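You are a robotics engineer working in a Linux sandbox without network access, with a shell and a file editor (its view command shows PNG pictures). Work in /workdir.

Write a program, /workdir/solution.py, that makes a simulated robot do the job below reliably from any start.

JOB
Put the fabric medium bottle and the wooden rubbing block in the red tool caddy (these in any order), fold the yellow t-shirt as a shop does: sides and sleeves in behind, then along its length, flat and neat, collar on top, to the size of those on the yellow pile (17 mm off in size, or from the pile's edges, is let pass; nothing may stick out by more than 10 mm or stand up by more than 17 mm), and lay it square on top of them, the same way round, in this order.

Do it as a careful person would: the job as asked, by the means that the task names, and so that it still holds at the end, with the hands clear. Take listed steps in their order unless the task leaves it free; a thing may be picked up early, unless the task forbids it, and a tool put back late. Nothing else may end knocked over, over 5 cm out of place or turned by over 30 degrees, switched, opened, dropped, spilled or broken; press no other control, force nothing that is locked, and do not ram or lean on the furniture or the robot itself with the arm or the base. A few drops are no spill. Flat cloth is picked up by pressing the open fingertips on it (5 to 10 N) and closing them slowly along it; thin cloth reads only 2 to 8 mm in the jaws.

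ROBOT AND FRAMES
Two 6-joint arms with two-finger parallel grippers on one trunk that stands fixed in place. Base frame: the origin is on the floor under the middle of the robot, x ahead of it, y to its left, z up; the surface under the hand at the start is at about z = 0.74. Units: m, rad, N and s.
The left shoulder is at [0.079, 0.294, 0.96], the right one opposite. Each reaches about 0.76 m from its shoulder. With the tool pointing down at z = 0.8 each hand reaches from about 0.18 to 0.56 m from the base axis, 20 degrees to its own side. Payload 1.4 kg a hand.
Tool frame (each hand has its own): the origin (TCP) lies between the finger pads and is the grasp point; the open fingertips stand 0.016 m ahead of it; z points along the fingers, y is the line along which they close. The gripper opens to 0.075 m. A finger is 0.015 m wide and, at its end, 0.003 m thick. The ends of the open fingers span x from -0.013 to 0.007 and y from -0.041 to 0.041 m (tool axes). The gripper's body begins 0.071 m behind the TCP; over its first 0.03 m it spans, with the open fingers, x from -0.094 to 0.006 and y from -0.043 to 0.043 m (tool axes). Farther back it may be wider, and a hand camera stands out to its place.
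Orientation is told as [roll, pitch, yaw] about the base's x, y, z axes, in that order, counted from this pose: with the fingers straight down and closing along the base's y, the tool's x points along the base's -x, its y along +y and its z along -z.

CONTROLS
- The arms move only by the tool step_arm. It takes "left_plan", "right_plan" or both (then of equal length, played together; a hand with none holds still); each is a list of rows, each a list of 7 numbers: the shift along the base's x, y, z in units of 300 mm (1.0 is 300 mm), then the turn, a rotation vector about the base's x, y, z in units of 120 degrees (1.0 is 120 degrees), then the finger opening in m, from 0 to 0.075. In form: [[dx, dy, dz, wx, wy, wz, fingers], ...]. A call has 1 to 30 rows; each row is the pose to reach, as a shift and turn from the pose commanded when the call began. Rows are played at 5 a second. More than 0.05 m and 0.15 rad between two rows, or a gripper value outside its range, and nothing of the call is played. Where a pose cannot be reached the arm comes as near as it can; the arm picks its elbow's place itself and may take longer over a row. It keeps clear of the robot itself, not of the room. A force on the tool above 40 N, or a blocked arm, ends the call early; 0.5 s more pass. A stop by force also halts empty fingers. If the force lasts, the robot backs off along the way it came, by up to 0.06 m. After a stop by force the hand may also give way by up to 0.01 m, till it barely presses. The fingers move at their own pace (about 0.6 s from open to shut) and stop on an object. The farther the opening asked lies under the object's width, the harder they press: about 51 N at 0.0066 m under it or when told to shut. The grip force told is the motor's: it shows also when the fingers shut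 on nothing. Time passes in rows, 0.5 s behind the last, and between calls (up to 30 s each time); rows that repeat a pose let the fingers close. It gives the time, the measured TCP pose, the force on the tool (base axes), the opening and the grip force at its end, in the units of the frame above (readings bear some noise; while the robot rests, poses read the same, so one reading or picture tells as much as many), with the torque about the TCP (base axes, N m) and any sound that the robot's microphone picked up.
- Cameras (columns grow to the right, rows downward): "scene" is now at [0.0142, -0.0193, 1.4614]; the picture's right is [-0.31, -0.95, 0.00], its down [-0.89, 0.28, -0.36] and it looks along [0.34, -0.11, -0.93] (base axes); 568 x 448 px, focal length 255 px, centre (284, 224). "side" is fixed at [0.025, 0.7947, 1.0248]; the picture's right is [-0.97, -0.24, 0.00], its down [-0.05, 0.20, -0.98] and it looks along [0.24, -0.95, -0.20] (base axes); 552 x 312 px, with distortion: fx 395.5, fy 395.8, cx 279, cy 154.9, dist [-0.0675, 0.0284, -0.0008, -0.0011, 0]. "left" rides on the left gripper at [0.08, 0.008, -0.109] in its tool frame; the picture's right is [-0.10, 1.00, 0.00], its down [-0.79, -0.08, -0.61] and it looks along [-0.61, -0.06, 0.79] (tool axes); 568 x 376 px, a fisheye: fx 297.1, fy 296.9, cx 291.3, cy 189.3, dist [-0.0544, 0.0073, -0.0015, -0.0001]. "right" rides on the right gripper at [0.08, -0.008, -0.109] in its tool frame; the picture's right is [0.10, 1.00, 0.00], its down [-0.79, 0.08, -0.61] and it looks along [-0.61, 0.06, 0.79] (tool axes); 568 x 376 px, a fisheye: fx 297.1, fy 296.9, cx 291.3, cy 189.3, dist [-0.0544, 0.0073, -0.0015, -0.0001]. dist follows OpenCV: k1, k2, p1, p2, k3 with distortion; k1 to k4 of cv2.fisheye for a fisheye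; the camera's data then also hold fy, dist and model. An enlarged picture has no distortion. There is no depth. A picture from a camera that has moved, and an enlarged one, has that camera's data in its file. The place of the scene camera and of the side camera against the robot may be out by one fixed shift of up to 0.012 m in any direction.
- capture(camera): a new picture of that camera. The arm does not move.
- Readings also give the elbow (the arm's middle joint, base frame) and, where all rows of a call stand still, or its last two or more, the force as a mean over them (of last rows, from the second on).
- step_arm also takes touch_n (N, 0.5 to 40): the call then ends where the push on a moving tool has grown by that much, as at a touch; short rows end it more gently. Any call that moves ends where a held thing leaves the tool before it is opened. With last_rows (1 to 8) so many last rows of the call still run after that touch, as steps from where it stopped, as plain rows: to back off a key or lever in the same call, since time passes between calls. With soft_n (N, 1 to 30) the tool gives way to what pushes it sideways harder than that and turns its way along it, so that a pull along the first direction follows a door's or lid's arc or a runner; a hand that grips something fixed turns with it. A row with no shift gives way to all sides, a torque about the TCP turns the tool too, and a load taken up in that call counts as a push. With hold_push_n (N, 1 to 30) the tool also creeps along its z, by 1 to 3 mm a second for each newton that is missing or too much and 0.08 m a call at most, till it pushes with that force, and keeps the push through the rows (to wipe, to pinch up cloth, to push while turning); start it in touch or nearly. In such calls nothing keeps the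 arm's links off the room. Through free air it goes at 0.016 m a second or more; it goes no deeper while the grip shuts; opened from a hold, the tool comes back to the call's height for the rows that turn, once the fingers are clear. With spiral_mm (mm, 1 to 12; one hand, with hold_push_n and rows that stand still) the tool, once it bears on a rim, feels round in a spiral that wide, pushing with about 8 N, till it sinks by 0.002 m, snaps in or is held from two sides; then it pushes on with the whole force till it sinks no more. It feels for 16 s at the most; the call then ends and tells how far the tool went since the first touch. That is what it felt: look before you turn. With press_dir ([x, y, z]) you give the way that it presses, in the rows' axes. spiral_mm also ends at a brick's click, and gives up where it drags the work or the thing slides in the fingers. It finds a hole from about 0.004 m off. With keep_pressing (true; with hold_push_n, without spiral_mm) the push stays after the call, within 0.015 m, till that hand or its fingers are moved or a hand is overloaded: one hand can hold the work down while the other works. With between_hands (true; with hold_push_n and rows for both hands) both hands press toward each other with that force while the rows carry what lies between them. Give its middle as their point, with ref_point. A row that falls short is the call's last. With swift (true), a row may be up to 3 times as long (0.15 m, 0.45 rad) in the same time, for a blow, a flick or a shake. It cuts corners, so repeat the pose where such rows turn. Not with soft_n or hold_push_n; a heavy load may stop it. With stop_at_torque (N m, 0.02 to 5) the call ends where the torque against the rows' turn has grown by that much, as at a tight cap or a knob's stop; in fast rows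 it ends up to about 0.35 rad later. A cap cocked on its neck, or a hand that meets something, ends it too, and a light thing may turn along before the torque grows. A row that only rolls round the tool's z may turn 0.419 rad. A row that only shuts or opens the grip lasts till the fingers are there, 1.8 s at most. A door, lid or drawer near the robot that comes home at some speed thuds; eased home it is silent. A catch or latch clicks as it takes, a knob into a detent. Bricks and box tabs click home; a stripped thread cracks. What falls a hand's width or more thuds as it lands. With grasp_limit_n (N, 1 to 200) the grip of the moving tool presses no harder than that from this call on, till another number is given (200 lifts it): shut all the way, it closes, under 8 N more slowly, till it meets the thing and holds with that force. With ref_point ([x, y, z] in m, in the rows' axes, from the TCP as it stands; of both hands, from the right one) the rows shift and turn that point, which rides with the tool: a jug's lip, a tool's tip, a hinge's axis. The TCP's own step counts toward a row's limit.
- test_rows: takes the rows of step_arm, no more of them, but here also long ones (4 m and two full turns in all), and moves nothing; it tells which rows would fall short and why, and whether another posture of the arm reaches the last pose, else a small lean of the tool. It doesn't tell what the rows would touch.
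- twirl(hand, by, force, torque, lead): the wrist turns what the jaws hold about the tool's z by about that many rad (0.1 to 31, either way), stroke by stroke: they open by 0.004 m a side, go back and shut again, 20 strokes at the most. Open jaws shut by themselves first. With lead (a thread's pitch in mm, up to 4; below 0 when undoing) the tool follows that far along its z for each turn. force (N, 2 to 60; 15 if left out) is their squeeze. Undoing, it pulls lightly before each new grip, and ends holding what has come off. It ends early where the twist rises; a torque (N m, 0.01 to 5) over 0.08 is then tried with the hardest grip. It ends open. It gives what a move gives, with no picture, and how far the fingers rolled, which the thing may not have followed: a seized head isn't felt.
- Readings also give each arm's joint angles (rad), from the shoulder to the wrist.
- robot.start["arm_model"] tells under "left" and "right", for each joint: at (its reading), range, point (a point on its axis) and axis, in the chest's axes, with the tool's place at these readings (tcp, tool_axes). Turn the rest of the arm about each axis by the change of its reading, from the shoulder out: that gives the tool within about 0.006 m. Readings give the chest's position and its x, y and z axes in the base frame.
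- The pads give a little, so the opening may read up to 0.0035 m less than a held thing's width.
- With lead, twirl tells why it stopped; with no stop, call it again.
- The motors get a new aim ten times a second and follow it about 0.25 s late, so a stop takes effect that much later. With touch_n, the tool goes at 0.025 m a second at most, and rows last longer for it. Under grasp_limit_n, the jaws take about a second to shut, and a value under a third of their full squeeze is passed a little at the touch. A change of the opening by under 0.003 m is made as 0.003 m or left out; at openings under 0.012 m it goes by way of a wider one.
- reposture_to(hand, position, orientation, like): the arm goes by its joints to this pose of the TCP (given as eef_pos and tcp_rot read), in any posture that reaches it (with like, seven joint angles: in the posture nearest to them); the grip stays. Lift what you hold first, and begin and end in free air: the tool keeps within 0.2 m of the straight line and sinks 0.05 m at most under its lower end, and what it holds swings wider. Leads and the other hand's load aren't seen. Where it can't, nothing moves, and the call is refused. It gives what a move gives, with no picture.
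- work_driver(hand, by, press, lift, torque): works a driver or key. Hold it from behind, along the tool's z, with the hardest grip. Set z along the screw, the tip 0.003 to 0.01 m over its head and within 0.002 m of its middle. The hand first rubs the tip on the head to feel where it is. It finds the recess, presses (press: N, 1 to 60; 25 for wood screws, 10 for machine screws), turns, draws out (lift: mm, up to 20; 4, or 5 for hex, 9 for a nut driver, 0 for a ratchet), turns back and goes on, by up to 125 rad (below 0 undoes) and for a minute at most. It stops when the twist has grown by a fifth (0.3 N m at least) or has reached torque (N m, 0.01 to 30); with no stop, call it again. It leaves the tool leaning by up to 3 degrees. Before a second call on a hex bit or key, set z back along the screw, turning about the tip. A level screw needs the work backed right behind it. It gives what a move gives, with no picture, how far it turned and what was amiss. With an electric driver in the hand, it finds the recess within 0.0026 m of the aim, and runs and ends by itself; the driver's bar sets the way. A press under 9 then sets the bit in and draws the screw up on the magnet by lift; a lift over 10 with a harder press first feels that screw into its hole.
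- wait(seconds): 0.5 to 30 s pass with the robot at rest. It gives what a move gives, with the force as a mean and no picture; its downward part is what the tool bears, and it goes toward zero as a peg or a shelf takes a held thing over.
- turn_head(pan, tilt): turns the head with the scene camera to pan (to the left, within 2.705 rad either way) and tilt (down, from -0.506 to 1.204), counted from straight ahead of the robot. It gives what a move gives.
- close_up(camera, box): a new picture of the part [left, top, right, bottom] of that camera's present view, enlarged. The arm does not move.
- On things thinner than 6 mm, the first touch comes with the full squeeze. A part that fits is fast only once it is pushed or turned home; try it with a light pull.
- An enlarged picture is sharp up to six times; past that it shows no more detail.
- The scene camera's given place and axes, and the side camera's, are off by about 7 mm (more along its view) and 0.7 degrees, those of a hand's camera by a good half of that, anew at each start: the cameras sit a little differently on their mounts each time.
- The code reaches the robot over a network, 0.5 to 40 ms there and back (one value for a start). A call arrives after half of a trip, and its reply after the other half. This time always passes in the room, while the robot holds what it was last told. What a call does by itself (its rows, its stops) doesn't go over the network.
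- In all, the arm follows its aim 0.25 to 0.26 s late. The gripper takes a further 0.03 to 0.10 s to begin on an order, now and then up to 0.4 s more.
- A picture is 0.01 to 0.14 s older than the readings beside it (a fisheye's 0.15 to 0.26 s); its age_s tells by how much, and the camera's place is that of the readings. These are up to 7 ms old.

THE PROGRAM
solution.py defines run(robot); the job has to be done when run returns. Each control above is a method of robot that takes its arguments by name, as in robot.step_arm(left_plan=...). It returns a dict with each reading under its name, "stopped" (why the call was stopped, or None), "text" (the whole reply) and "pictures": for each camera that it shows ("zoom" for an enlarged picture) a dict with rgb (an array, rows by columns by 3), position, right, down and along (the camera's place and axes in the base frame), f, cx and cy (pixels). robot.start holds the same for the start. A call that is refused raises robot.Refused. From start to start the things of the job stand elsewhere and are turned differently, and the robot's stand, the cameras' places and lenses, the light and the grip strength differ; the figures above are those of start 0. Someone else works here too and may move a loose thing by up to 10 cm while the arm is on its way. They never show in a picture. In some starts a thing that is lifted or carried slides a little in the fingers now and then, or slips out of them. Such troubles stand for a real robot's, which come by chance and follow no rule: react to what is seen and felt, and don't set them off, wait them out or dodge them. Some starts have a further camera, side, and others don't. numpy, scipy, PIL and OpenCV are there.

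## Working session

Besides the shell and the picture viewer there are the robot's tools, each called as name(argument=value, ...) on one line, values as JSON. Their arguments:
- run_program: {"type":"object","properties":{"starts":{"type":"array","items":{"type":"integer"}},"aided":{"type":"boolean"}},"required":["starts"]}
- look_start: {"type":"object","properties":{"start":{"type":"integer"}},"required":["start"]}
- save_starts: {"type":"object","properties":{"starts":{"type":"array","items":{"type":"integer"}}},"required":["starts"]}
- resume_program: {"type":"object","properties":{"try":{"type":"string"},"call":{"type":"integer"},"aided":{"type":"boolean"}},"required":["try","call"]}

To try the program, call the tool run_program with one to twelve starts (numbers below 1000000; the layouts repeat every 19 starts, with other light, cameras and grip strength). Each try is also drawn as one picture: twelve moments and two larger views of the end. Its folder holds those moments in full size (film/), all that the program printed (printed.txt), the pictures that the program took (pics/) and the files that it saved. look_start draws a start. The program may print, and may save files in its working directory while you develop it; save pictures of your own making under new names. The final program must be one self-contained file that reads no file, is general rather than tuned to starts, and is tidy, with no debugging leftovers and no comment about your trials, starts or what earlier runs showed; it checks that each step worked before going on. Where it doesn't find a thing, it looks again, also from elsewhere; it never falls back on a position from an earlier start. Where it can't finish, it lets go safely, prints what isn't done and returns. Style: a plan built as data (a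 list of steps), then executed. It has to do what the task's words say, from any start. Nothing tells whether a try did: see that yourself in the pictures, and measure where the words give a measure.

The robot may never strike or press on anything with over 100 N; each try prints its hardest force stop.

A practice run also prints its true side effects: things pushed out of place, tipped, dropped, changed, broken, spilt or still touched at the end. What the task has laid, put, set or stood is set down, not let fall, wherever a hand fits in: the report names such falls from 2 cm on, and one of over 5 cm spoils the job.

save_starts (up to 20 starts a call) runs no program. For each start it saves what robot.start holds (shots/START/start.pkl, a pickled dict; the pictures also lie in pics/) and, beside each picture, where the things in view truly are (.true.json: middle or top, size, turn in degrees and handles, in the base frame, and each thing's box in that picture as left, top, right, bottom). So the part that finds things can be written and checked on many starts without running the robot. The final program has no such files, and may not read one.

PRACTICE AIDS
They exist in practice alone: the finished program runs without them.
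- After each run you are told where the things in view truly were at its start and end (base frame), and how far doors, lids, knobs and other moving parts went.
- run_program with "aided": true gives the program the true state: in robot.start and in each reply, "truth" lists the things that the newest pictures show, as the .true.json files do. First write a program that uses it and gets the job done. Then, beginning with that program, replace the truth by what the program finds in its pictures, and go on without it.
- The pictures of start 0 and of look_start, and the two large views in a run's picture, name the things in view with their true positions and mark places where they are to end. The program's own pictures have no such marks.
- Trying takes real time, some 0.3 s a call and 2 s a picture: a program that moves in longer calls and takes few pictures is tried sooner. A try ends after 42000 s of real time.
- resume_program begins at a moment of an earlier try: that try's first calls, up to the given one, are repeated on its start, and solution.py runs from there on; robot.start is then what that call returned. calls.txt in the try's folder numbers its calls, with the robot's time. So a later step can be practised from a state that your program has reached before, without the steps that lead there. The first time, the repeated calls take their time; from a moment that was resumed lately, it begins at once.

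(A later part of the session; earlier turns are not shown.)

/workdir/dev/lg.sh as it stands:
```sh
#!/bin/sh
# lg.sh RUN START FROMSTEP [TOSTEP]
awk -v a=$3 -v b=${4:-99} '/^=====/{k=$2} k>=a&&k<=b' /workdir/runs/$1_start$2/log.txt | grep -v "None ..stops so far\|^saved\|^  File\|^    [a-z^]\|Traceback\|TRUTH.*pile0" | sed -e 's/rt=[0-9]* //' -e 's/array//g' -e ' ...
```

```bash
cd /workdir; ls runs/021_start10 runs/021_start10/pics | head -120; cat runs/021_start10/printed.txt | tail -20; W=170 dev/lg.sh 021 10 7 8 | grep -v hardest | head -120
```

```text
runs/021_start10:
calls.txt
film
film.png
log.txt
main_used.py
pics
printed.txt
solution.py
state0.pkl
state1.pkl
state2.pkl
state3.pkl
state4.pkl
state5.pkl
state6.pkl
state7.pkl

runs/021_start10/pics:
000_left.json
000_left.png
000_right.json
000_right.png
000_scene.json
000_scene.png
000_side.json
000_side.png
007_scene.json
007_scene.png
008_zoom.json
008_zoom.png
011_left.json
011_left.png
012_right.json
012_right.png
018_scene.json
018_scene.png
019_zoom.json
019_zoom.png
020_zoom.json
020_zoom.png
023_left.json
023_left.png
035_left.json
035_left.png
046_zoom.json
046_zoom.png
049_left.json
049_left.png
061_left.json
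061_left.png
071_zoom.json
071_zoom.png
072_zoom.json
072_zoom.png
075_left.json
075_left.png
088_left.json
088_left.png
098_zoom.json
098_zoom.png
099_zoom.json
099_zoom.png
103_left.json
103_left.png
106_left.json
106_left.png
109_left.json
109_left.png
118_zoom.json
118_zoom.png
122_right.json
122_right.png
125_right.json
125_right.png
129_right.json
129_right.png
150_zoom.json
150_zoom.png
151_zoom.json
151_zoom.png
152_zoom.json
152_zoom.png
156_right.json
156_right.png
170_zoom.json
170_zoom.png
171_zoom.json
171_zoom.png
172_zoom.json
172_zoom.png
176_right.json
176_right.png
189_zoom.json
189_zoom.png
190_zoom.json
190_zoom.png
191_zoom.json
191_zoom.png
194_right.json
194_right.png
208_zoom.json
208_zoom.png
209_zoom.json
209_zoom.png
210_zoom.json
210_zoom.png
211_zoom.json
211_zoom.png
214_left.json
214_left.png
215_right.json
215_right.png
218_left.json
218_left.png
220_right.json
220_right.png
223_left.json
223_left.png
224_right.json
FAILED at 8 Trouble('the pile is not back in its place')
===== 7 fold the shirt along its length and lay it on the pile
#184 look<shirt_points close_up
 > side_line (Frame(origin=([0.2443, 0.0235]), angle=np.float64(-7.589677581167368)), np.float64(0.002640627128836725))
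 > side_line (Frame(origin=([ 0.2211, -0.1508]), angle=np.float64(-7.601990931335895)), np.float64(0.0014162293188775845))
 > measure_strip (Frame(origin=([ 0.677 , -0.1229]), angle=np.float64(-7.5958342562516314)), np.float64(0.17586923996406964))
#186 t=209.7 move<home_in n=21 L p=[ 0.2558 -0.2601 0.8411] e=[-4 1 -1] lean=[-98 37 0] F=[-1.2, 1.6, 2.6] w=0.06 g=0.1
#186 t=209.7 move<home_in n=21 R p=[ 0.2578 -0.3789 0.8434] e=[-1 2 1] lean=[72 33 4] F=[-1.8, 2.1, 0.5] w=0.06 g=0.0
#187 sight<home_in capture
 > register (([-0.0052, 0.0076, -0.0042, 0.0487, 0.0499, -0.0103]), 408)
#188 sight<home_in capture
 > register (([-0.0019, 0.0083, -0.0072, -0.0341, 0.0283, 0.0075]), 350)
#190 t=213.1 move<home_in n=9 L p=[ 0.4416 -0.0364 0.8087] e=[-4 5 -1] lean=[-97 36 -1] F=[-0.3, 0.2, 2.4] w=0.045 g=0.1
#190 t=213.1 move<home_in n=9 R p=[ 0.4288 -0.1405 0.809 ] e=[-4 0 -1] lean=[77 32 1] F=[-6.3, -1.2, 1.3] w=0.045 g=0.1
#191 sight<home_in capture
 > register (([-0.012 , -0. , 0.0037, 0.0807, 0.0429, 0.0257]), 1000)
#192 sight<home_in capture
 > register (([ 0.0011, 0.0014, -0.0064, -0.0984, 0.0914, -0.139 ]), 534)
#194 t=215.3 move<home_in n=2 L p=[ 0.4471 -0.0432 0.8096] e=[-3 4 -2] lean=[-98 36 0] F=[-1.1, 0.4, 2.4] w=0.045 g=0.1
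#194 t=215.3 move<home_in n=2 R p=[ 0.4372 -0.1403 0.812 ] e=[1 1 1] lean=[77 32 0] F=[-6.0, -0.5, -0.1] w=0.045 g=0.1
#195 sight<home_in capture
 > register (([0.0013, 0.001 , 0.0026, 0.0798, 0.0188, 0.0343]), 1220)
#196 sight<home_in capture
 > register (([-0.0116, 0.0061, -0.0063, -0.0955, 0.0583, -0.1726]), 590)
#198 t=217.5 move<home_in n=2 L p=[ 0.4444 -0.0416 0.8076] e=[-4 4 -4] lean=[-98 36 -1] F=[3.1, -2.9, 0.2] w=0.045 g=0.1
#198 t=217.5 move<home_in n=2 R p=[ 0.4323 -0.1419 0.8097] e=[1 0 1] lean=[77 32 0] F=[-7.0, -0.3, 0.0] w=0.045 g=0.0
#199 sight<home_in capture
 > register (([-0.0033, 0.0026, -0.0024, 0.0926, 0.0314, 0.035 ]), 1154)
#200 sight<home_in capture
 > register (([-0.0035, -0.0008, 0.0021, -0.1171, 0.0491, -0.1743]), 604)
#201 t=220.0 pinch<fold_onto_pile n=3 L p=[ 0.444 -0.0434 0.7624] e=[-6 2 -2] lean=[-98 37 2] F=[0.3, 0.3, 2.5] w=0.045 g=0.1
#201 t=220.0 pinch<fold_onto_pile n=3 R p=[ 0.4269 -0.1415 0.7605] e=[-5 -1 1] lean=[78 31 0] F=[0.1, 0.1, 2.4] w=0.045 g=0.0
#202 t=221.2 touch_down<pinch n=3 L p=[ 0.4463 -0.0453 0.7561] e=[-4 0 6] lean=[-97 37 3] F=[-1.1, 0.6, 5.7] w=0.045 g=0.1
#202 t=221.2 touch_down<pinch n=3 R p=[ 0.4296 -0.1404 0.7547] e=[-2 0 6] lean=[78 32 -1] F=[-0.3, -0.6, 2.8] w=0.045 g=0.1
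#203 t=222.3 touch_down<pinch n=3 L p=[ 0.446 -0.0458 0.7548] e=[-4 -1 6] lean=[-98 38 3] F=[-7.4, 5.7, 8.0] w=0.045 g=0.1
#203 t=222.3 touch_down<pinch n=3 R p=[ 0.4297 -0.1407 0.7478] e=[-2 0 6] lean=[78 32 -1] F=[-0.8, -0.4, 2.7] w=0.045 g=0.1
#204 t=223.4 touch_down<pinch n=3 R p=[ 0.4296 -0.1408 0.7428] e=[-2 0 6] lean=[78 32 -1] F=[-6.4, -1.7, 12.1] w=0.0447 g=0.1
#205 t=224.6 touch_down<pinch n=3 R p=[ 0.4295 -0.1409 0.7483] e=[-2 -1 6] lean=[78 32 -1] F=[-5.6, -1.2, 6.8] w=0.0447 g=0.1
held {'left': ([-0.2356, 0.0427]), 'right': ([-0.2425, -0.0467])} {'left': ([-0.0026, 0.0106, -0.005 ]), 'right': ([-0.0156, 0.0229, -0.0029])} {'left': ([ 0.0062, 0.0147
#206 t=226.3 grip<pinch n=1 L p=[ 0.4491 -0.0494 0.7496] e=[-1 -4 6] lean=[-98 38 4] F=[-5.0, 4.2, 8.2] w=0.0051 g=38.6
#206 t=226.3 grip<pinch n=1 R p=[ 0.4305 -0.1371 0.7489] e=[-1 3 6] lean=[78 33 -1] F=[-0.4, -1.4, 7.9] w=0.0024 g=50.6
HOOK lifted
#208 t=229.2 move<carry_cloth n=11 L p=[ 0.4492 -0.0486 1.0121] e=[ 0 1 -5] lean=[-97 42 9] F=[11.1, -5.3, 4.2] w=0.0051 g=38.9
#208 t=229.2 move<carry_cloth n=11 R p=[ 0.432 -0.1364 1.0201] e=[1 1 3] lean=[78 33 -2] F=[-6.8, -0.9, -5.3] w=0.0024 g=51.2
#209 fold_onto_pile capture
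#210 look<fold_onto_pile close_up
TRUTH lifted yellow t-shirt {'centre': [0.452, -0.099, 0.911], 'corners': [[0.393, -0.171, 0.827], [0.495, -0.213, 0.828], [0.507, -0.025, 0.805], [0.409, -0.009, 0.827]]
TRUTH lifted pile {'centre': [0.362, -0.318, 0.771], 'yaw': -90.0, 'tilt': 0}
#212 t=235.7 move<carry_cloth n=18 L p=[ 0.4864 -0.2758 0.9899] e=[-1 2 -4] lean=[-86 78 21] F=[-8.4, 9.4, -0.8] w=0.0048 g=37.0
#212 t=235.7 move<carry_cloth n=18 R p=[ 0.4777 -0.3732 0.9943] e=[0 1 3] lean=[ 78 32 -11] F=[-8.5, 3.2, -4.8] w=0.0021 g=50.5
HOOK laid
#213 t=240.0 move<carry_cloth n=18 L p=[ 0.2622 -0.277 0.8089] e=[2 0 0] lean=[-97 39 1] F=[4.1, -6.3, 1.9] w=0.0048 g=36.5
#213 t=240.0 move<carry_cloth n=18 R p=[ 0.247 -0.3734 0.8079] e=[-3 0 1] lean=[73 30 3] F=[3.1, -4.1, -1.5] w=0.0021 g=51.2
#214 fold_onto_pile capture
#215 look<fold_onto_pile close_up
TRUTH laid yellow t-shirt {'centre': [0.35, -0.329, 0.796], 'corners': [[0.244, -0.39, 0.799], [0.434, -0.448, 0.769], [0.476, -0.26, 0.795], [0.266, -0.235, 0.794]], 'to
TRUTH laid pile {'centre': [0.362, -0.318, 0.771], 'yaw': -90.0, 'tilt': 0}
#217 t=241.4 move<let_go n=1 L p=[ 0.2522 -0.2764 0.8056] e=[ 0 0 -3] lean=[-98 39 0] F=[6.5, -12.7, -0.8] w=0.024 g=0.2
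#217 t=241.4 move<let_go n=1 R p=[ 0.2411 -0.3716 0.8087] e=[0 2 2] lean=[72 29 3] F=[2.1, -3.3, -0.4] w=0.0243 g=0.0
#219 t=242.3 move<let_go n=2 L p=[ 0.2419 -0.2787 0.8343] e=[-2 -2 -5] lean=[-98 40 0] F=[0.4, -0.1, -2.8] w=0.0237 g=0.2
#219 t=242.3 move<let_go n=2 R p=[ 0.237 -0.3744 0.8366] e=[ 3 -1 0] lean=[72 26 2] F=[-0.3, 0.2, -3.4] w=0.0243 g=0.0
#221 t=247.6 move<park n=23 L p=[0.3746 0.4208 1.1136] e=[-5 1 -6] lean=[16 58 -1] F=[-2.3, -1.5, -3.8] w=0.0447 g=0.2
#221 t=247.6 move<park n=23 R p=[ 0.4197 -0.4138 1.2763] e=[ 0 6 -4] lean=[-13 79 0] F=[-3.0, 0.2, -4.7] w=0.0453 g=0.1
#222 t=248.4 park<let_go reposture_to {'hand': 'left', 'position': [0.3589858359811472, 0.4013011931105923, 1.1329830872126858], 'orientation': [-2.7755575615628914e-17, 
#223 t=249.1 park<let_go reposture_to {'hand': 'right', 'position': [0.40786194589166924, -0.4403781127638855, 1.2843106925753836], 'orientation': [1.942890293094024e-16,
offsets {'left': ([ 0.0062, 0.0147, -0.0076]), 'right': ([-0.0036, 0.0246, -0.0045])}
TRUTH (last seen) yellow t-shirt {'centre': [0.349, -0.329, 0.796], 'corners': [[0.242, -0.396, 0.807], [0.435, -0.446, 0.768], [0.47, -0.252, 0.789], [0.253, -0.24, 0.80
TRUTH (last seen) pile {'centre': [0.362, -0.318, 0.771], 'yaw': -90.0, 'tilt': 0}
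#224 look close_up
TRUTH after7 yellow t-shirt {'centre': [0.349, -0.329, 0.796], 'corners': [[0.242, -0.396, 0.807], [0.435, -0.446, 0.768], [0.47, -0.252, 0.789], [0.253, -0.24, 0.803]], 
TRUTH after7 pile {'centre': [0.362, -0.318, 0.771], 'yaw': -90.0, 'tilt': 0}
#225 look close_up
#226 capture
===== 8 slide the pile back to its place
#227 look<see_print close_up
#229 t=255.0 move<push_pile n=25 R p=[ 0.3541 -0.1885 0.8365] e=[-4 1 2] lean=[ 89 -11 1] F=[-0.3, 0.4, 0.9] w=0.075 g=0.1
#231 t=256.2 move<push_pile n=3 R p=[ 0.3545 -0.2098 0.8068] e=[-3 0 2] lean=[ 89 -12 1] F=[-1.6, 0.2, 2.6] w=0.075 g=0.1
#232 t=257.5 push_pile<return_pile n=4 R p=[ 0.3547 -0.2138 0.773 ] e=[-3 -4 13] lean=[ 90 -14 0] F=[-5.4, 11.8, 28.9] w=0.0744 g=0.1
#233 t=258.6 touch_down<push_pile n=3 R p=[ 0.3612 -0.2097 0.7794] e=[3 0 6] lean=[ 90 -13 -1] F=[-0.2, 3.9, 4.3] w=0.075 g=0.1
#234 t=259.8 touch_down<push_pile n=3 R p=[ 0.3608 -0.2098 0.7785] e=[3 0 6] lean=[ 90 -13 -1] F=[-0.3, 3.7, 9.9] w=0.075 g=0.0
#236 t=265.9 move<park n=27 R p=[ 0.419 -0.4183 1.2769] e=[-1 2 -3] lean=[-14 79 0] F=[-0.9, -0.6, -1.6] w=0.045 g=0.0
#237 t=266.7 park<push_pile reposture_to {'hand': 'right', 'position': [0.40786194589166924, -0.4403781127638855, 1.2843106925753836], 'orientation': [1.942890293094024e-
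#238 look<see_print close_up
#240 t=272.2 move<push_pile n=24 R p=[ 0.3705 -0.1742 0.8359] e=[-4 3 1] lean=[ 81 -11 1] F=[-4.3, -2.3, 0.8] w=0.075 g=0.1
#242 t=273.4 move<push_pile n=3 R p=[ 0.3703 -0.196 0.8068] e=[-4 1 2] lean=[ 81 -12 1] F=[-0.8, -0.6, 1.4] w=0.075 g=0.1
#243 t=274.1 settle<push_pile n=1 R p=[ 0.3757 -0.1958 0.8054] e=[-2 1 0] lean=[ 82 -12 0] F=[-6.2, -1.8, 0.9] w=0.075 g=0.1
#244 t=275.5 push_pile<return_pile n=4 R p=[ 0.3769 -0.2002 0.7733] e=[-1 -3 13] lean=[ 83 -14 -1] F=[-4.1, 9.2, 23.1] w=0.0747 g=0.0
#245 t=276.6 touch_down<push_pile n=3 R p=[ 0.3847 -0.1995 0.7767] e=[ 7 -2 6] lean=[ 82 -13 -2] F=[2.9, 5.8, 6.8] w=0.075 g=0.1
#247 t=282.4 move<park n=26 R p=[ 0.4187 -0.4164 1.2758] e=[-1 4 -4] lean=[-14 79 0] F=[1.6, -2.2, 4.6] w=0.045 g=0.1
#248 t=283.2 park<push_pile reposture_to {'hand': 'right', 'position': [0.40786194589166924, -0.4403781127638855, 1.2843106925753836], 'orientation': [1.942890293094024e-
#249 look<see_print close_up
#251 t=288.5 move<push_pile n=23 R p=[ 0.3918 -0.1673 0.8358] e=[-4 2 1] lean=[ 70 -11 1] F=[-6.0, -3.4, -0.2] w=0.075 g=0.1
#253 t=289.6 move<push_pile n=3 R p=[ 0.3915 -0.1886 0.8072] e=[-4 1 2] lean=[ 70 -12 1] F=[-0.7, -0.3, 1.6] w=0.075 g=0.0
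#254 t=290.4 settle<push_pile n=1 R p=[ 0.3965 -0.1891 0.806 ] e=[-2 2 1] lean=[ 71 -12 0] F=[-6.6, -1.6, 1.4] w=0.075 g=0.1
#255 t=292.1 push_pile<return_pile n=4 R p=[ 0.3999 -0.194 0.7714] e=[0 0 0] lean=[ 71 -14 -1] F=[5.6, 2.8, -2.7] w=0.075 g=0.0
 ! stopped in row 4 (right hand): the force on the tool passed its limit at 52 N (the readings are from after the stop); the commanded pose is now the measured one ['hard
#256 t=293.2 touch_down<push_pile n=3 R p=[ 0.3985 -0.1955 0.7685] e=[-1 -2 6] lean=[ 71 -14 -1] F=[0.5, -0.3, 4.0] w=0.075 g=0.1
#257 t=294.4 touch_down<push_pile n=3 R p=[ 0.3981 -0.1959 0.7603] e=[-2 -2 6] lean=[ 71 -14 -1] F=[-2.4, -0.2, 2.8] w=0.075 g=0.1
#258 t=295.5 touch_down<push_pile n=3 R p=[ 0.3981 -0.1961 0.7535] e=[-2 -2 6] lean=[ 71 -14 -1] F=[-3.4, -2.1, 4.5] w=0.075 g=0.0
#259 t=296.6 touch_down<push_pile n=3 R p=[ 0.3983 -0.1987 0.749 ] e=[-2 -5 6] lean=[ 72 -15 -2] F=[-3.3, -0.4, 7.0] w=0.075 g=0.2
#260 t=297.8 touch_down<push_pile n=3 R p=[ 0.3984 -0.1992 0.7487] e=[-2 -5 6] lean=[ 71 -15 -2] F=[-1.3, 1.2, 7.2] w=0.075 g=0.1
#261 t=301.7 push_pile<return_pile n=17 R p=[ 0.3638 -0.4593 0.7559] e=[ 4 -6 6] lean=[ 83 -14 -1] F=[1.3, 5.8, 11.0] w=0.0747 g=0.2
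#262 t=302.5 push_pile<return_pile n=1 R p=[ 0.3634 -0.4384 0.7619] e=[ 2 -5 0] lean=[ 85 -13 -1] F=[4.6, -1.4, -3.4] w=0.075 g=0.2
#264 t=308.7 move<park n=28 R p=[ 0.4185 -0.4177 1.2755] e=[-1 2 -4] lean=[-13 78 0] F=[1.9, -2.0, 4.8] w=0.045 g=0.1
#265 t=309.5 park<push_pile reposture_to {'hand': 'right', 'position': [0.40786194589166924, -0.4403781127638855, 1.2843106925753836], 'orientation': [1.942890293094024e-
#266 look<see_print close_up
#268 t=315.2 move<push_pile n=25 R p=[ 0.3214 -0.3723 0.8346] e=[-6 3 0] lean=[ 86 -11 1] F=[-0.4, 0.4, 2.4] w=0.075 g=0.1
#270 t=316.4 move<push_pile n=3 R p=[ 0.3246 -0.394 0.8053] e=[-3 2 0] lean=[ 86 -11 0] F=[-1.2, -0.2, 2.5] w=0.075 g=0.0
#271 t=317.7 push_pile<return_pile n=4 R p=[ 0.3243 -0.3938 0.7611] e=[-3 2 1] lean=[ 87 -11 1] F=[-0.6, 0.9, 2.7] w=0.075 g=0.1
#272 t=318.8 touch_down<push_pile n=3 R p=[ 0.3261 -0.3945 0.7544] e=[-1 1 6] lean=[ 87 -11 0] F=[-1.6, 0.7, 2.1] w=0.075 g=0.0
#273 t=320.0 touch_down<push_pile n=3 R p=[ 0.3264 -0.3946 0.7478] e=[-1 1 6] lean=[ 87 -11 0] F=[0.4, -0.1, 3.1] w=0.075 g=0.2
#274 t=321.1 touch_down<push_pile n=3 R p=[ 0.3261 -0.3947 0.7418] e=[-1 1 6] lean=[ 87 -11 0] F=[-0.9, 0.9, 2.6] w=0.075 g=0.1
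#275 t=322.2 touch_down<push_pile n=3 R p=[ 0.3255 -0.3952 0.7377] e=[-2 0 6] lean=[ 87 -12 1] F=[-4.6, 5.2, 15.9] w=0.0747 g=0.0
#276 t=323.4 touch_down<push_pile n=3 R p=[ 0.3255 -0.3951 0.7392] e=[-2 1 6] lean=[ 87 -12 1] F=[0.8, 3.3, 0.8] w=0.075 g=0.2
#277 t=324.5 touch_down<push_pile n=3 R p=[ 0.3251 -0.3955 0.7376] e=[-2 0 6] lean=[ 87 -12 1] F=[-4.9, 5.8, 17.2] w=0.0747 g=0.1
#279 t=330.5 move<park n=27 R p=[ 0.4184 -0.4167 1.2761] e=[-2 3 -4] lean=[-13 79 0] F=[1.6, -1.7, 3.4] w=0.045 g=0.0
#280 t=331.2 park<push_pile reposture_to {'hand': 'right', 'position': [0.40786194589166924, -0.4403781127638855, 1.2843106925753836], 'orientation': [1.942890293094024e-
#281 look<see_print close_up
 ~~~~~~^^^^^^^^^^^
main.Trouble: the pile is not back in its place
```

View /workdir/runs/021_start10/film.png

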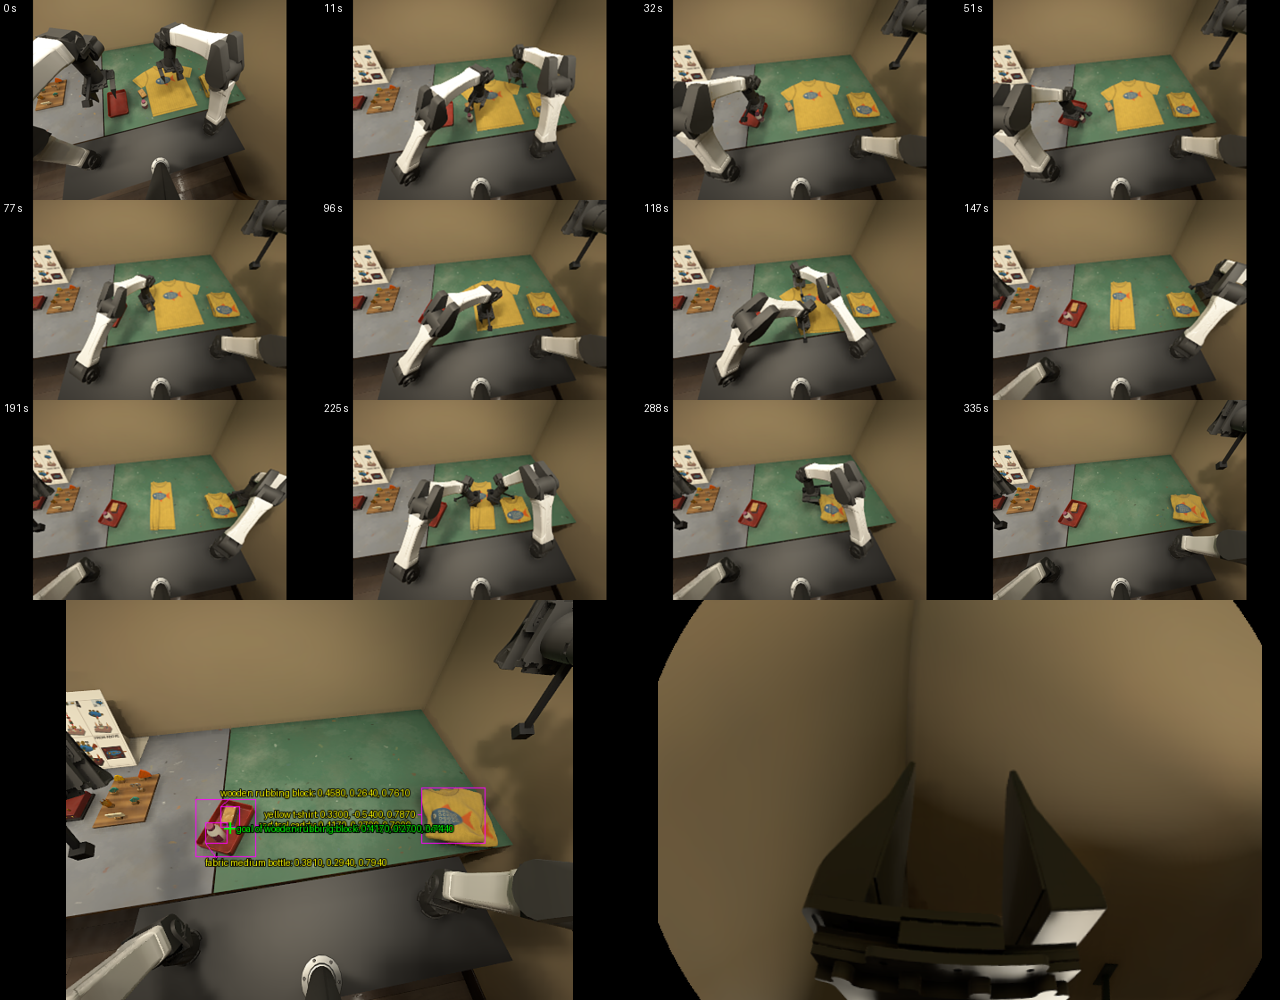

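```bash
cd /workdir; ls runs/021_start10/pics/*.png | sed -n '40,80p'; grep "TRUTH after7" runs/021_start10/log.txt; cat dev/zo.py dev/sheet.py dev/dry.py dev/dry_stubs.py
```

```text
runs/021_start10/pics/191_zoom.png
runs/021_start10/pics/194_right.png
runs/021_start10/pics/208_zoom.png
runs/021_start10/pics/209_zoom.png
runs/021_start10/pics/210_zoom.png
runs/021_start10/pics/211_zoom.png
runs/021_start10/pics/214_left.png
runs/021_start10/pics/215_right.png
runs/021_start10/pics/218_left.png
runs/021_start10/pics/220_right.png
runs/021_start10/pics/223_left.png
runs/021_start10/pics/224_right.png
runs/021_start10/pics/227_left.png
runs/021_start10/pics/228_right.png
runs/021_start10/pics/238_side.png
runs/021_start10/pics/239_zoom.png
runs/021_start10/pics/244_side.png
runs/021_start10/pics/245_zoom.png
runs/021_start10/pics/254_zoom.png
runs/021_start10/pics/255_zoom.png
runs/021_start10/pics/256_side.png
runs/021_start10/pics/257_zoom.png
runs/021_start10/pics/269_zoom.png
runs/021_start10/pics/281_zoom.png
runs/021_start10/pics/300_zoom.png
runs/021_start10/pics/316_zoom.png
runs/021_start10/pics/322_zoom.png
TRUTH after7 yellow t-shirt {'centre': [0.349, -0.329, 0.796], 'corners': [[0.242, -0.396, 0.807], [0.435, -0.446, 0.768], [0.47, -0.252, 0.789], [0.253, -0.24, 0.803]], 'top_z': 0.82, 'own_corners': [[0.413, -0.286, 0.797], [0.413, -0.415, 0.786], [0.425, -0.336, 0.783], [0.409, -0.358, 0.801]], 'lies_open': 0.3, 'neck': [0.468, -0.334, 0.783]}
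TRUTH after7 pile {'centre': [0.362, -0.318, 0.771], 'yaw': -90.0, 'tilt': 0}
TRUTH after7 pile0 {'centre': [0.37, -0.322, 0.75], 'yaw': -90.0, 'tilt': 0}
"""zo.py RUN starts(comma) from_index [max]: ortho views of zoom pictures"""
import sys,glob,json; sys.path.insert(0,'/workdir/dev'); sys.path.insert(0,'/workdir')
from cam import load
from main import *
run=sys.argv[1]; starts=sys.argv[2].split(','); first=int(sys.argv[3]); mx=int(sys.argv[4]) if len(sys.argv)>4 else 4
box=eval(sys.argv[5]) if len(sys.argv)>5 else (.14,.76,-.48,.14); cell=float(sys.argv[6]) if len(sys.argv)>6 else .0016
rows=[]
for s in starts:
    fs=[f for f in sorted(glob.glob(f'/workdir/runs/{run}_start{s}/pics/*_zoom.png')) if int(f.split('/')[-1][:3])>=first]
    row=[]
    for f in fs:
        p=load(f); v=View(p)
        g=np.stack(np.meshgrid(np.arange(box[1],box[0],-cell),np.arange(box[3],box[2],-cell),indexing='ij'),-1)
        px=(v.project(raised(g,.745))-.5).astype(np.float32)
        im=cv2.remap(np.ascontiguousarray(p['rgb']),px[...,0],px[...,1],cv2.INTER_AREA)
        if (im.sum(2)>0).mean()<.55 and len(sys.argv)<=5: continue
        cv2.putText(im,f'{s}:'+f.split('/')[-1][:3],(3,14),0,.5,(255,255,255),1)
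        row.append(im)
    row=row[:mx]; row+=[row[0]*0]*(mx-len(row)); rows.append(np.hstack(row))
cv2.imwrite('/workdir/dev/t.png',np.vstack(rows)[...,::-1])
"""sheet.py cols cellw files...: contact sheet -> dev/t.png"""
import sys,cv2,numpy as np
cols=int(sys.argv[1]); w=int(sys.argv[2]); ims=[]
for f in sys.argv[3:]:
    im=cv2.imread(f); h=int(w*0.8); s=min(w/im.shape[1],h/im.shape[0]); im=cv2.resize(im,None,fx=s,fy=s,interpolation=cv2.INTER_AREA)
    c=np.zeros((h,w,3),np.uint8); c[:im.shape[0],:im.shape[1]]=im[:h,:w]
    cv2.putText(c,f.split('_start')[-1].replace('/pics','').replace('.png',''),(3,14),0,.5,(255,255,255),1); ims.append(c)
while len(ims)%cols: ims.append(ims[0]*0)
cv2.imwrite('/workdir/dev/t.png',np.vstack([np.hstack(ims[i:i+cols]) for i in range(0,len(ims),cols)]))
"""kinematic dry run of the cloth steps with vision stubbed"""
import sys,pickle,time; sys.path[:0]=['/workdir/dev','/workdir']
import numpy as np, main as M
from main import *
np.set_printoptions(precision=3,suppress=True,linewidth=190)
XY=[(.193,-.14),(.243,-.19),(.293,-.29),(.193,-.19),(.343,-.14),(.193,-.19),(.243,-.14),(.293,-.19),(.293,-.24),(.343,-.19),(.243,-.19),(.243,-.24),(.193,-.24),(.343,-.14),(.293,-.29),(.243,-.24),(.293,-.14),(.193,-.24),(.193,-.09)]
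P=[(.338,-.506,10),(.424,-.567,-5),(.425,-.682,3),(.321,-.572,14),(.444,-.469,-2),(.379,-.571,-4),(.395,-.537,-5),(.44,-.583,-4),(.416,-.618,8),(.498,-.587,1),(.368,-.542,-5),(.406,-.611,10),(.345,-.611,5),(.501,-.533,5),(.483,-.669,-10),(.394,-.614,-16),(.391,-.537,-1),(.324,-.644,5),(.404,-.485,-1)]
LAY={k:XY[k]+P[k] for k in range(19)}; LAY[98]=(.343,-.24,.51,-.64,8); LAY[99]=(.293,-.29,.49,-.69,-12)
V='-v' in sys.argv; Q='-q' in sys.argv
class Mock:
    class Refused(Exception): pass
    def __init__(s):
        s.start=pickle.load(open('/workdir/shots/0/start.pkl','rb')); s.st=dict(s.start,stopped=None,text=''); s.t=0; s.reset()
    def reset(s): s.stat=dict(slackL=9,slackR=9,gap=9,room=9,turn=0)
    def pose(s,h):
        turn=Rotation.from_euler('xyz',s.st[h+'_tcp_rot']).as_matrix()@FINGERS_DOWN
        return np.array(s.st[h+'_eef_pos'])+turn@TCP_TO_TIP,turn
    def test_rows(s,**k): return {'text':'every row is in reach'}
    def reposture_to(s,hand,position,orientation,like):
        s.st[hand+'_eef_pos']=np.array(position); s.st[hand+'_tcp_rot']=np.array(orientation); s.cmd.pop(hand,None); return dict(s.st)
    cmd={}
    def step_arm(s,**kw):
        hs=[h for h in HANDS if h+'_plan' in kw]; base={h:(np.array(s.st[h+'_eef_pos'])-s.cmd.pop(h,0)*UP,Rotation.from_euler('xyz',s.st[h+'_tcp_rot'])) for h in hs}
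        n=len(kw[hs[0]+'_plan'])
        for i in range(n):
            for h in hs:
                r=kw[h+'_plan'][i]; p=base[h][0]+np.array(r[:3])*.3; R=Rotation.from_rotvec(np.array(r[3:6])*np.radians(120))*base[h][1]
                prev=np.array(kw[h+'_plan'][i-1]) if i else np.zeros(7)
                assert np.linalg.norm(np.array(r[:3])-prev[:3])*.3<.05,(h,i)
                turn=(R*Rotation.from_euler('xyz',s.st[h+'_tcp_rot']).inv()).magnitude(); assert turn<.15,turn
                s.st[h+'_eef_pos']=p; s.st[h+'_tcp_rot']=R.as_euler('xyz'); s.st[h+'_width']=max(r[6],.003); s.st[h+'_wrist_force']=[0,0,8]
                if 'hold_push_n' in kw: s.st[h+'_eef_pos']=p+(.7475-s.pose(h)[0][2])*UP; s.cmd[h]=.006
            sh={h:arm_shape(h,s.pose(h)[0],s.pose(h)[1][None]) for h in HANDS}
            gap=(np.linalg.norm(sh['left'][0][0][:,None]-sh['right'][0][0],axis=2)-ARM_ROOM-ARM_ROOM[:,None]).min()
            room=min((np.linalg.norm((q:=sh[h][0][0][-len(PART_ROOM):])-np.clip(q,lo,hi),axis=1)-PART_ROOM).min() for h in HANDS for nm,(lo,hi) in [*job.arms.obstacles.items(),('p',PLATFORM)] if nm!='pile')
            for k,v in dict(slackL=sh['left'][1][0],slackR=sh['right'][1][0],gap=gap,room=room).items(): s.stat[k]=min(s.stat[k],round(float(v),3))
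            if V and (i%3==2 or i==n-1 or min(sh[h][1][0] for h in hs)<.005):
                job.arms.reading=s.st; print('   ',*[f"{h[0]} {job.arms.measured(h).tip} {job.arms.measured(h).lean.round()} {s.st[h+'_width']:.3f}" for h in hs],round(gap,3),round(room,3),[round(float(sh[h][1][0]),3) for h in hs])
        s.t+=n*.2+.5; return dict(s.st)
M.print=lambda *a:None
exec(open('/workdir/dev/dry_stubs.py').read())
for k in [int(a) for a in sys.argv[1:] if a[0]!='-'] or LAY:
    x0,yc,px,py,pa=LAY[k]; m=Mock(); job=Job(m); job.arms.park(rise=0)
    job.shirt=Frame(np.array([x0,yc]),0.); job.table_edge=x0-.045; job.pile_home=Frame(np.array([px,py]),pa); job.set_pile(job.pile_home,PILE_Z)
    job.arms.obstacles['wall']=((-1,-2,0),(2,yc-.555,2)); job.avoid('caddy',np.array([x0+.155,yc+.385])+CORNERS*CADDY_SIZE,.78)
    job.avoid('bottle',np.array([x0+.105,yc+.393])+CORNERS*.024,.844)
    job.sight=lambda *a:None; job.hook=lambda *a:None
    print('==',k,LAY[k])
    for name,action,*a in PLAN[3:]:
        m.reset(); t0=m.t; c0=time.process_time()
        if V: print(name)
        try: action(job,*a)
        except Trouble as e: print('  TROUBLE',name,e); break
        st=m.stat
        if not Q or min(st['slackL'],st['slackR'])<.012 or st['gap']<-.005 or st['room']<-.003:
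            print(f'  {action.__name__:15s} t={m.t-t0:.0f} cpu={time.process_time()-c0:.1f}',m.stat,*([job.pile.origin,round(job.pile.angle)] if 'pile' in action.__name__ else [job.arms.aim[h].tip for h in HANDS]+[job.arms.aim[h].lean.round() for h in HANDS] if 'take' in action.__name__ else []))
M.locate_shirt=lambda job,g,o:(g,None); M.measure_strip=lambda job:(job.shirt.shifted((.45,0)),.184,None); M.see_pile=lambda job,near:job.pile
M.see_print=lambda job,near,z:(job.pile,None)
```

```bash
cd /workdir; P=runs/021_start10/pics; python3 dev/sheet.py 3 500 $P/211_zoom.png $P/238_side.png $P/244_side.png $P/245_zoom.png $P/255_zoom.png $P/256_side.png
```

```text
(no output)
```

View /workdir/dev/t.png

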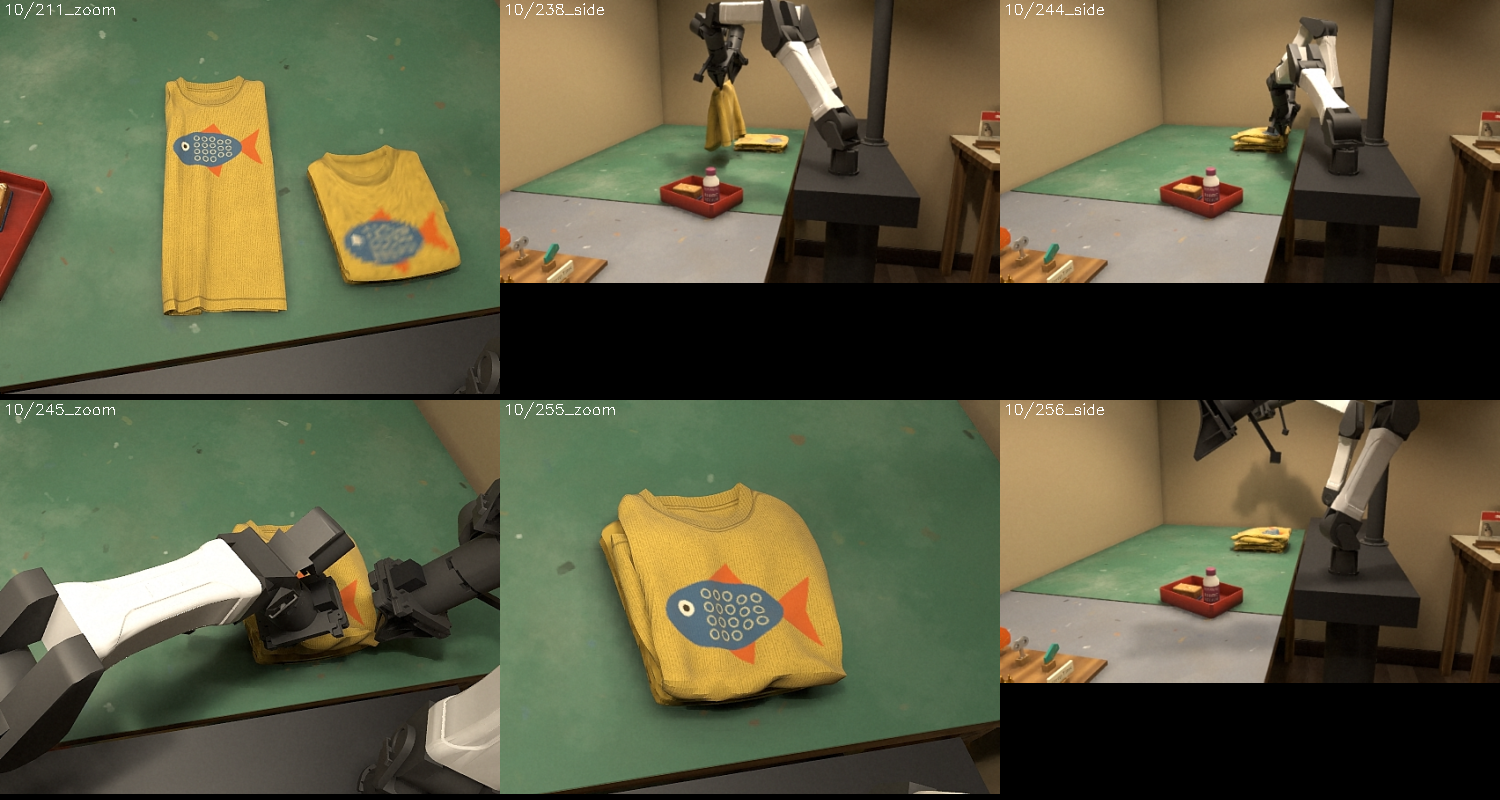

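```bash
cd /workdir; grep -l "errs.pkl" dev/*.py; for f in $(grep -l "errs.pkl" dev/*.py); do echo "== $f"; cat $f | cut -c1-220; done; echo; cat dev/kin.py | head -70; cat dev/cam.py; cat runs/021_start10/pics/218_left.json; head -5 runs/021_start10/calls.txt
```

```text
import numpy as np
from scipy.spatial.transform import Rotation as Rot
DOWN=np.diag([-1.,1.,-1.])
def rot(yaw=0.,pitch=0.,roll=0.):
    """yaw about base z; pitch>0 leans finger tips outward (toward tool's body side)"""
    return (Rot.from_euler('z',yaw)*Rot.from_euler('y',-pitch)*Rot.from_euler('x',roll)).as_matrix()@DOWN
LO=np.array([-2.583,-1.536,0.035,-1.536,0.035,-2.059]);HI=np.array([3.019,2.059,3.054,1.536,3.107,2.059])
def ik(side,p,R):
    s=1 if side=='left' else -1
    w=np.asarray(p)+R@np.array([-0.044,0,-0.1663])-np.array([0.06,0.3*s,0.96])
    az=np.arctan2(w[1],w[0]); r=np.hypot(w[0],w[1])-0.02
    M=Rot.from_euler('z',-az).as_matrix()@R@DOWN
    # M = Ry(a) Rx(b) Rz(c)
    a,b,c=Rot.from_matrix(M).as_euler('YXZ')
    r4=r+0.074*np.sin(a); z4=w[2]+0.074*np.cos(a)
    L1=0.264;L2=np.hypot(0.245,0.06);d=np.hypot(r4,z4)
    slack=L1+L2-d
    ce=np.clip((d*d-L1*L1-L2*L2)/(2*L1*L2),-1,1);e=np.arccos(ce)
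    q2=np.arctan2(r4,z4)-np.arctan2(L2*np.sin(e),L1+L2*np.cos(e))
    q3=e+np.arctan2(0.06,0.245)
    q4=a+np.pi-q2-q3
    q=np.array([-s*az,q2,q3,q4,np.pi/2+s*b,s*c])
    return q,slack,float(min((q-LO).min(),(HI-q).min()))
if __name__=='__main__':
    import pickle
    d=pickle.load(open('shots/0/start.pkl','rb'))
    for side in('left','right'):
        R=Rot.from_euler('xyz',d[side+'_tcp_rot']).as_matrix()@DOWN
        print(ik(side,d[side+'_eef_pos'],R),d[side+'_joint angles'])
    # reach map: max x for each y, for tool yaw/pitch
    print('right hand, z=0.756; x range per y')
    for yaw,pitch in [(0,0),(0,20),(0,35),(90,0),(90,25),(90,-25),(-90,0),(-90,25),(-90,-25),(180,0),(180,-30),(45,30),(30,35)]:
        out=[]
        for y in np.arange(-0.7,0.31,0.1):
            ok=[x for x in np.arange(0.15,0.85,0.005) if (lambda r:r[1]>0.008 and r[2]>0.03)(ik('right',[x,y,0.756],rot(np.radians(yaw),np.radians(pitch))))]
            out.append('%.2f-%.2f'%(min(ok),max(ok)) if ok else '    -    ')
        print('%4d %3d '%(yaw,pitch),' '.join(out))
    print('         ',' '.join('%9.1f'%y for y in np.arange(-0.7,0.31,0.1)))
import numpy as np, cv2, json
def load(png):
    d=json.load(open(png[:-4]+'.json')); d={k:(np.array(v) if isinstance(v,list) else v) for k,v in d.items()}
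    d['rgb']=cv2.imread(png)[:,:,::-1].copy(); return d
def project(c,P):
    Q=(np.asarray(P,float)-c['position'])@np.array([c['right'],c['down'],c['along']]).T
    x,y,z=Q[...,0],Q[...,1],Q[...,2]
    m=c.get('model')
    if m=='fisheye':
        r=np.hypot(x,y)+1e-12;t=np.arctan2(r,z);k=c['dist'];t2=t*t
        s=t*(1+t2*(k[0]+t2*(k[1]+t2*(k[2]+t2*k[3]))))/r; s=np.where(t<1.5,s,1e3/r);a,b=x*s,y*s
    else:
        z=np.maximum(z,1e-4);a,b=x/z,y/z
        if m=='radial':
            k=c['dist'];r2=a*a+b*b;g=1+k[0]*r2+k[1]*r2*r2
            a,b=a*g+2*k[2]*a*b+k[3]*(r2+2*a*a),b*g+k[2]*(r2+2*b*b)+2*k[3]*a*b
    return np.stack([c['cx']+c['f']*a,c['cy']+c.get('fy',c['f'])*b],-1)
def ortho(c,x0,x1,y0,y1,z=0.742,res=0.002):
    X,Y=np.meshgrid(np.arange(x1,x0,-res),np.arange(y1,y0,-res),indexing='ij')
    uv=project(c,np.stack([X,Y,np.full_like(X,z)],-1)).astype(np.float32)-0.5
    return cv2.remap(c['rgb'],uv[...,0],uv[...,1],cv2.INTER_LINEAR)
def grid(im,x1,y1,res,step=0.1):
    im=im.copy()
    for x in np.arange(np.floor(x1/step)*step,x1-im.shape[0]*res,-step):
        r=int(round((x1-x)/res));im[r:r+1,::3]=255;cv2.putText(im,'%.2f'%x,(0,r-2),0,0.4,(255,255,255),1)
    for y in np.arange(np.floor(y1/step)*step,y1-im.shape[1]*res,-step):
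        r=int(round((y1-y)/res));im[::3,r:r+1]=255;cv2.putText(im,'%.2f'%y,(r+2,10),0,0.4,(255,255,255),1)
    return im
{"position": [0.4568, 0.0951, 0.8656], "right": [0.9768, -0.2085, 0.0495], "down": [-0.1049, -0.2635, 0.9589], "along": [-0.1868, -0.9419, -0.2793], "f": 297.1, "cx": 291.3, "cy": 189.3, "fy": 296.9, "dist": [-0.0544, 0.0073, -0.0015, -0.0001], "model": "fisheye", "age_s": 0.17}1 0.1 s test_rows
2 3.3 s step_arm
3 4.0 s reposture_to
4 4.8 s reposture_to
5 5.9 s turn_head
```

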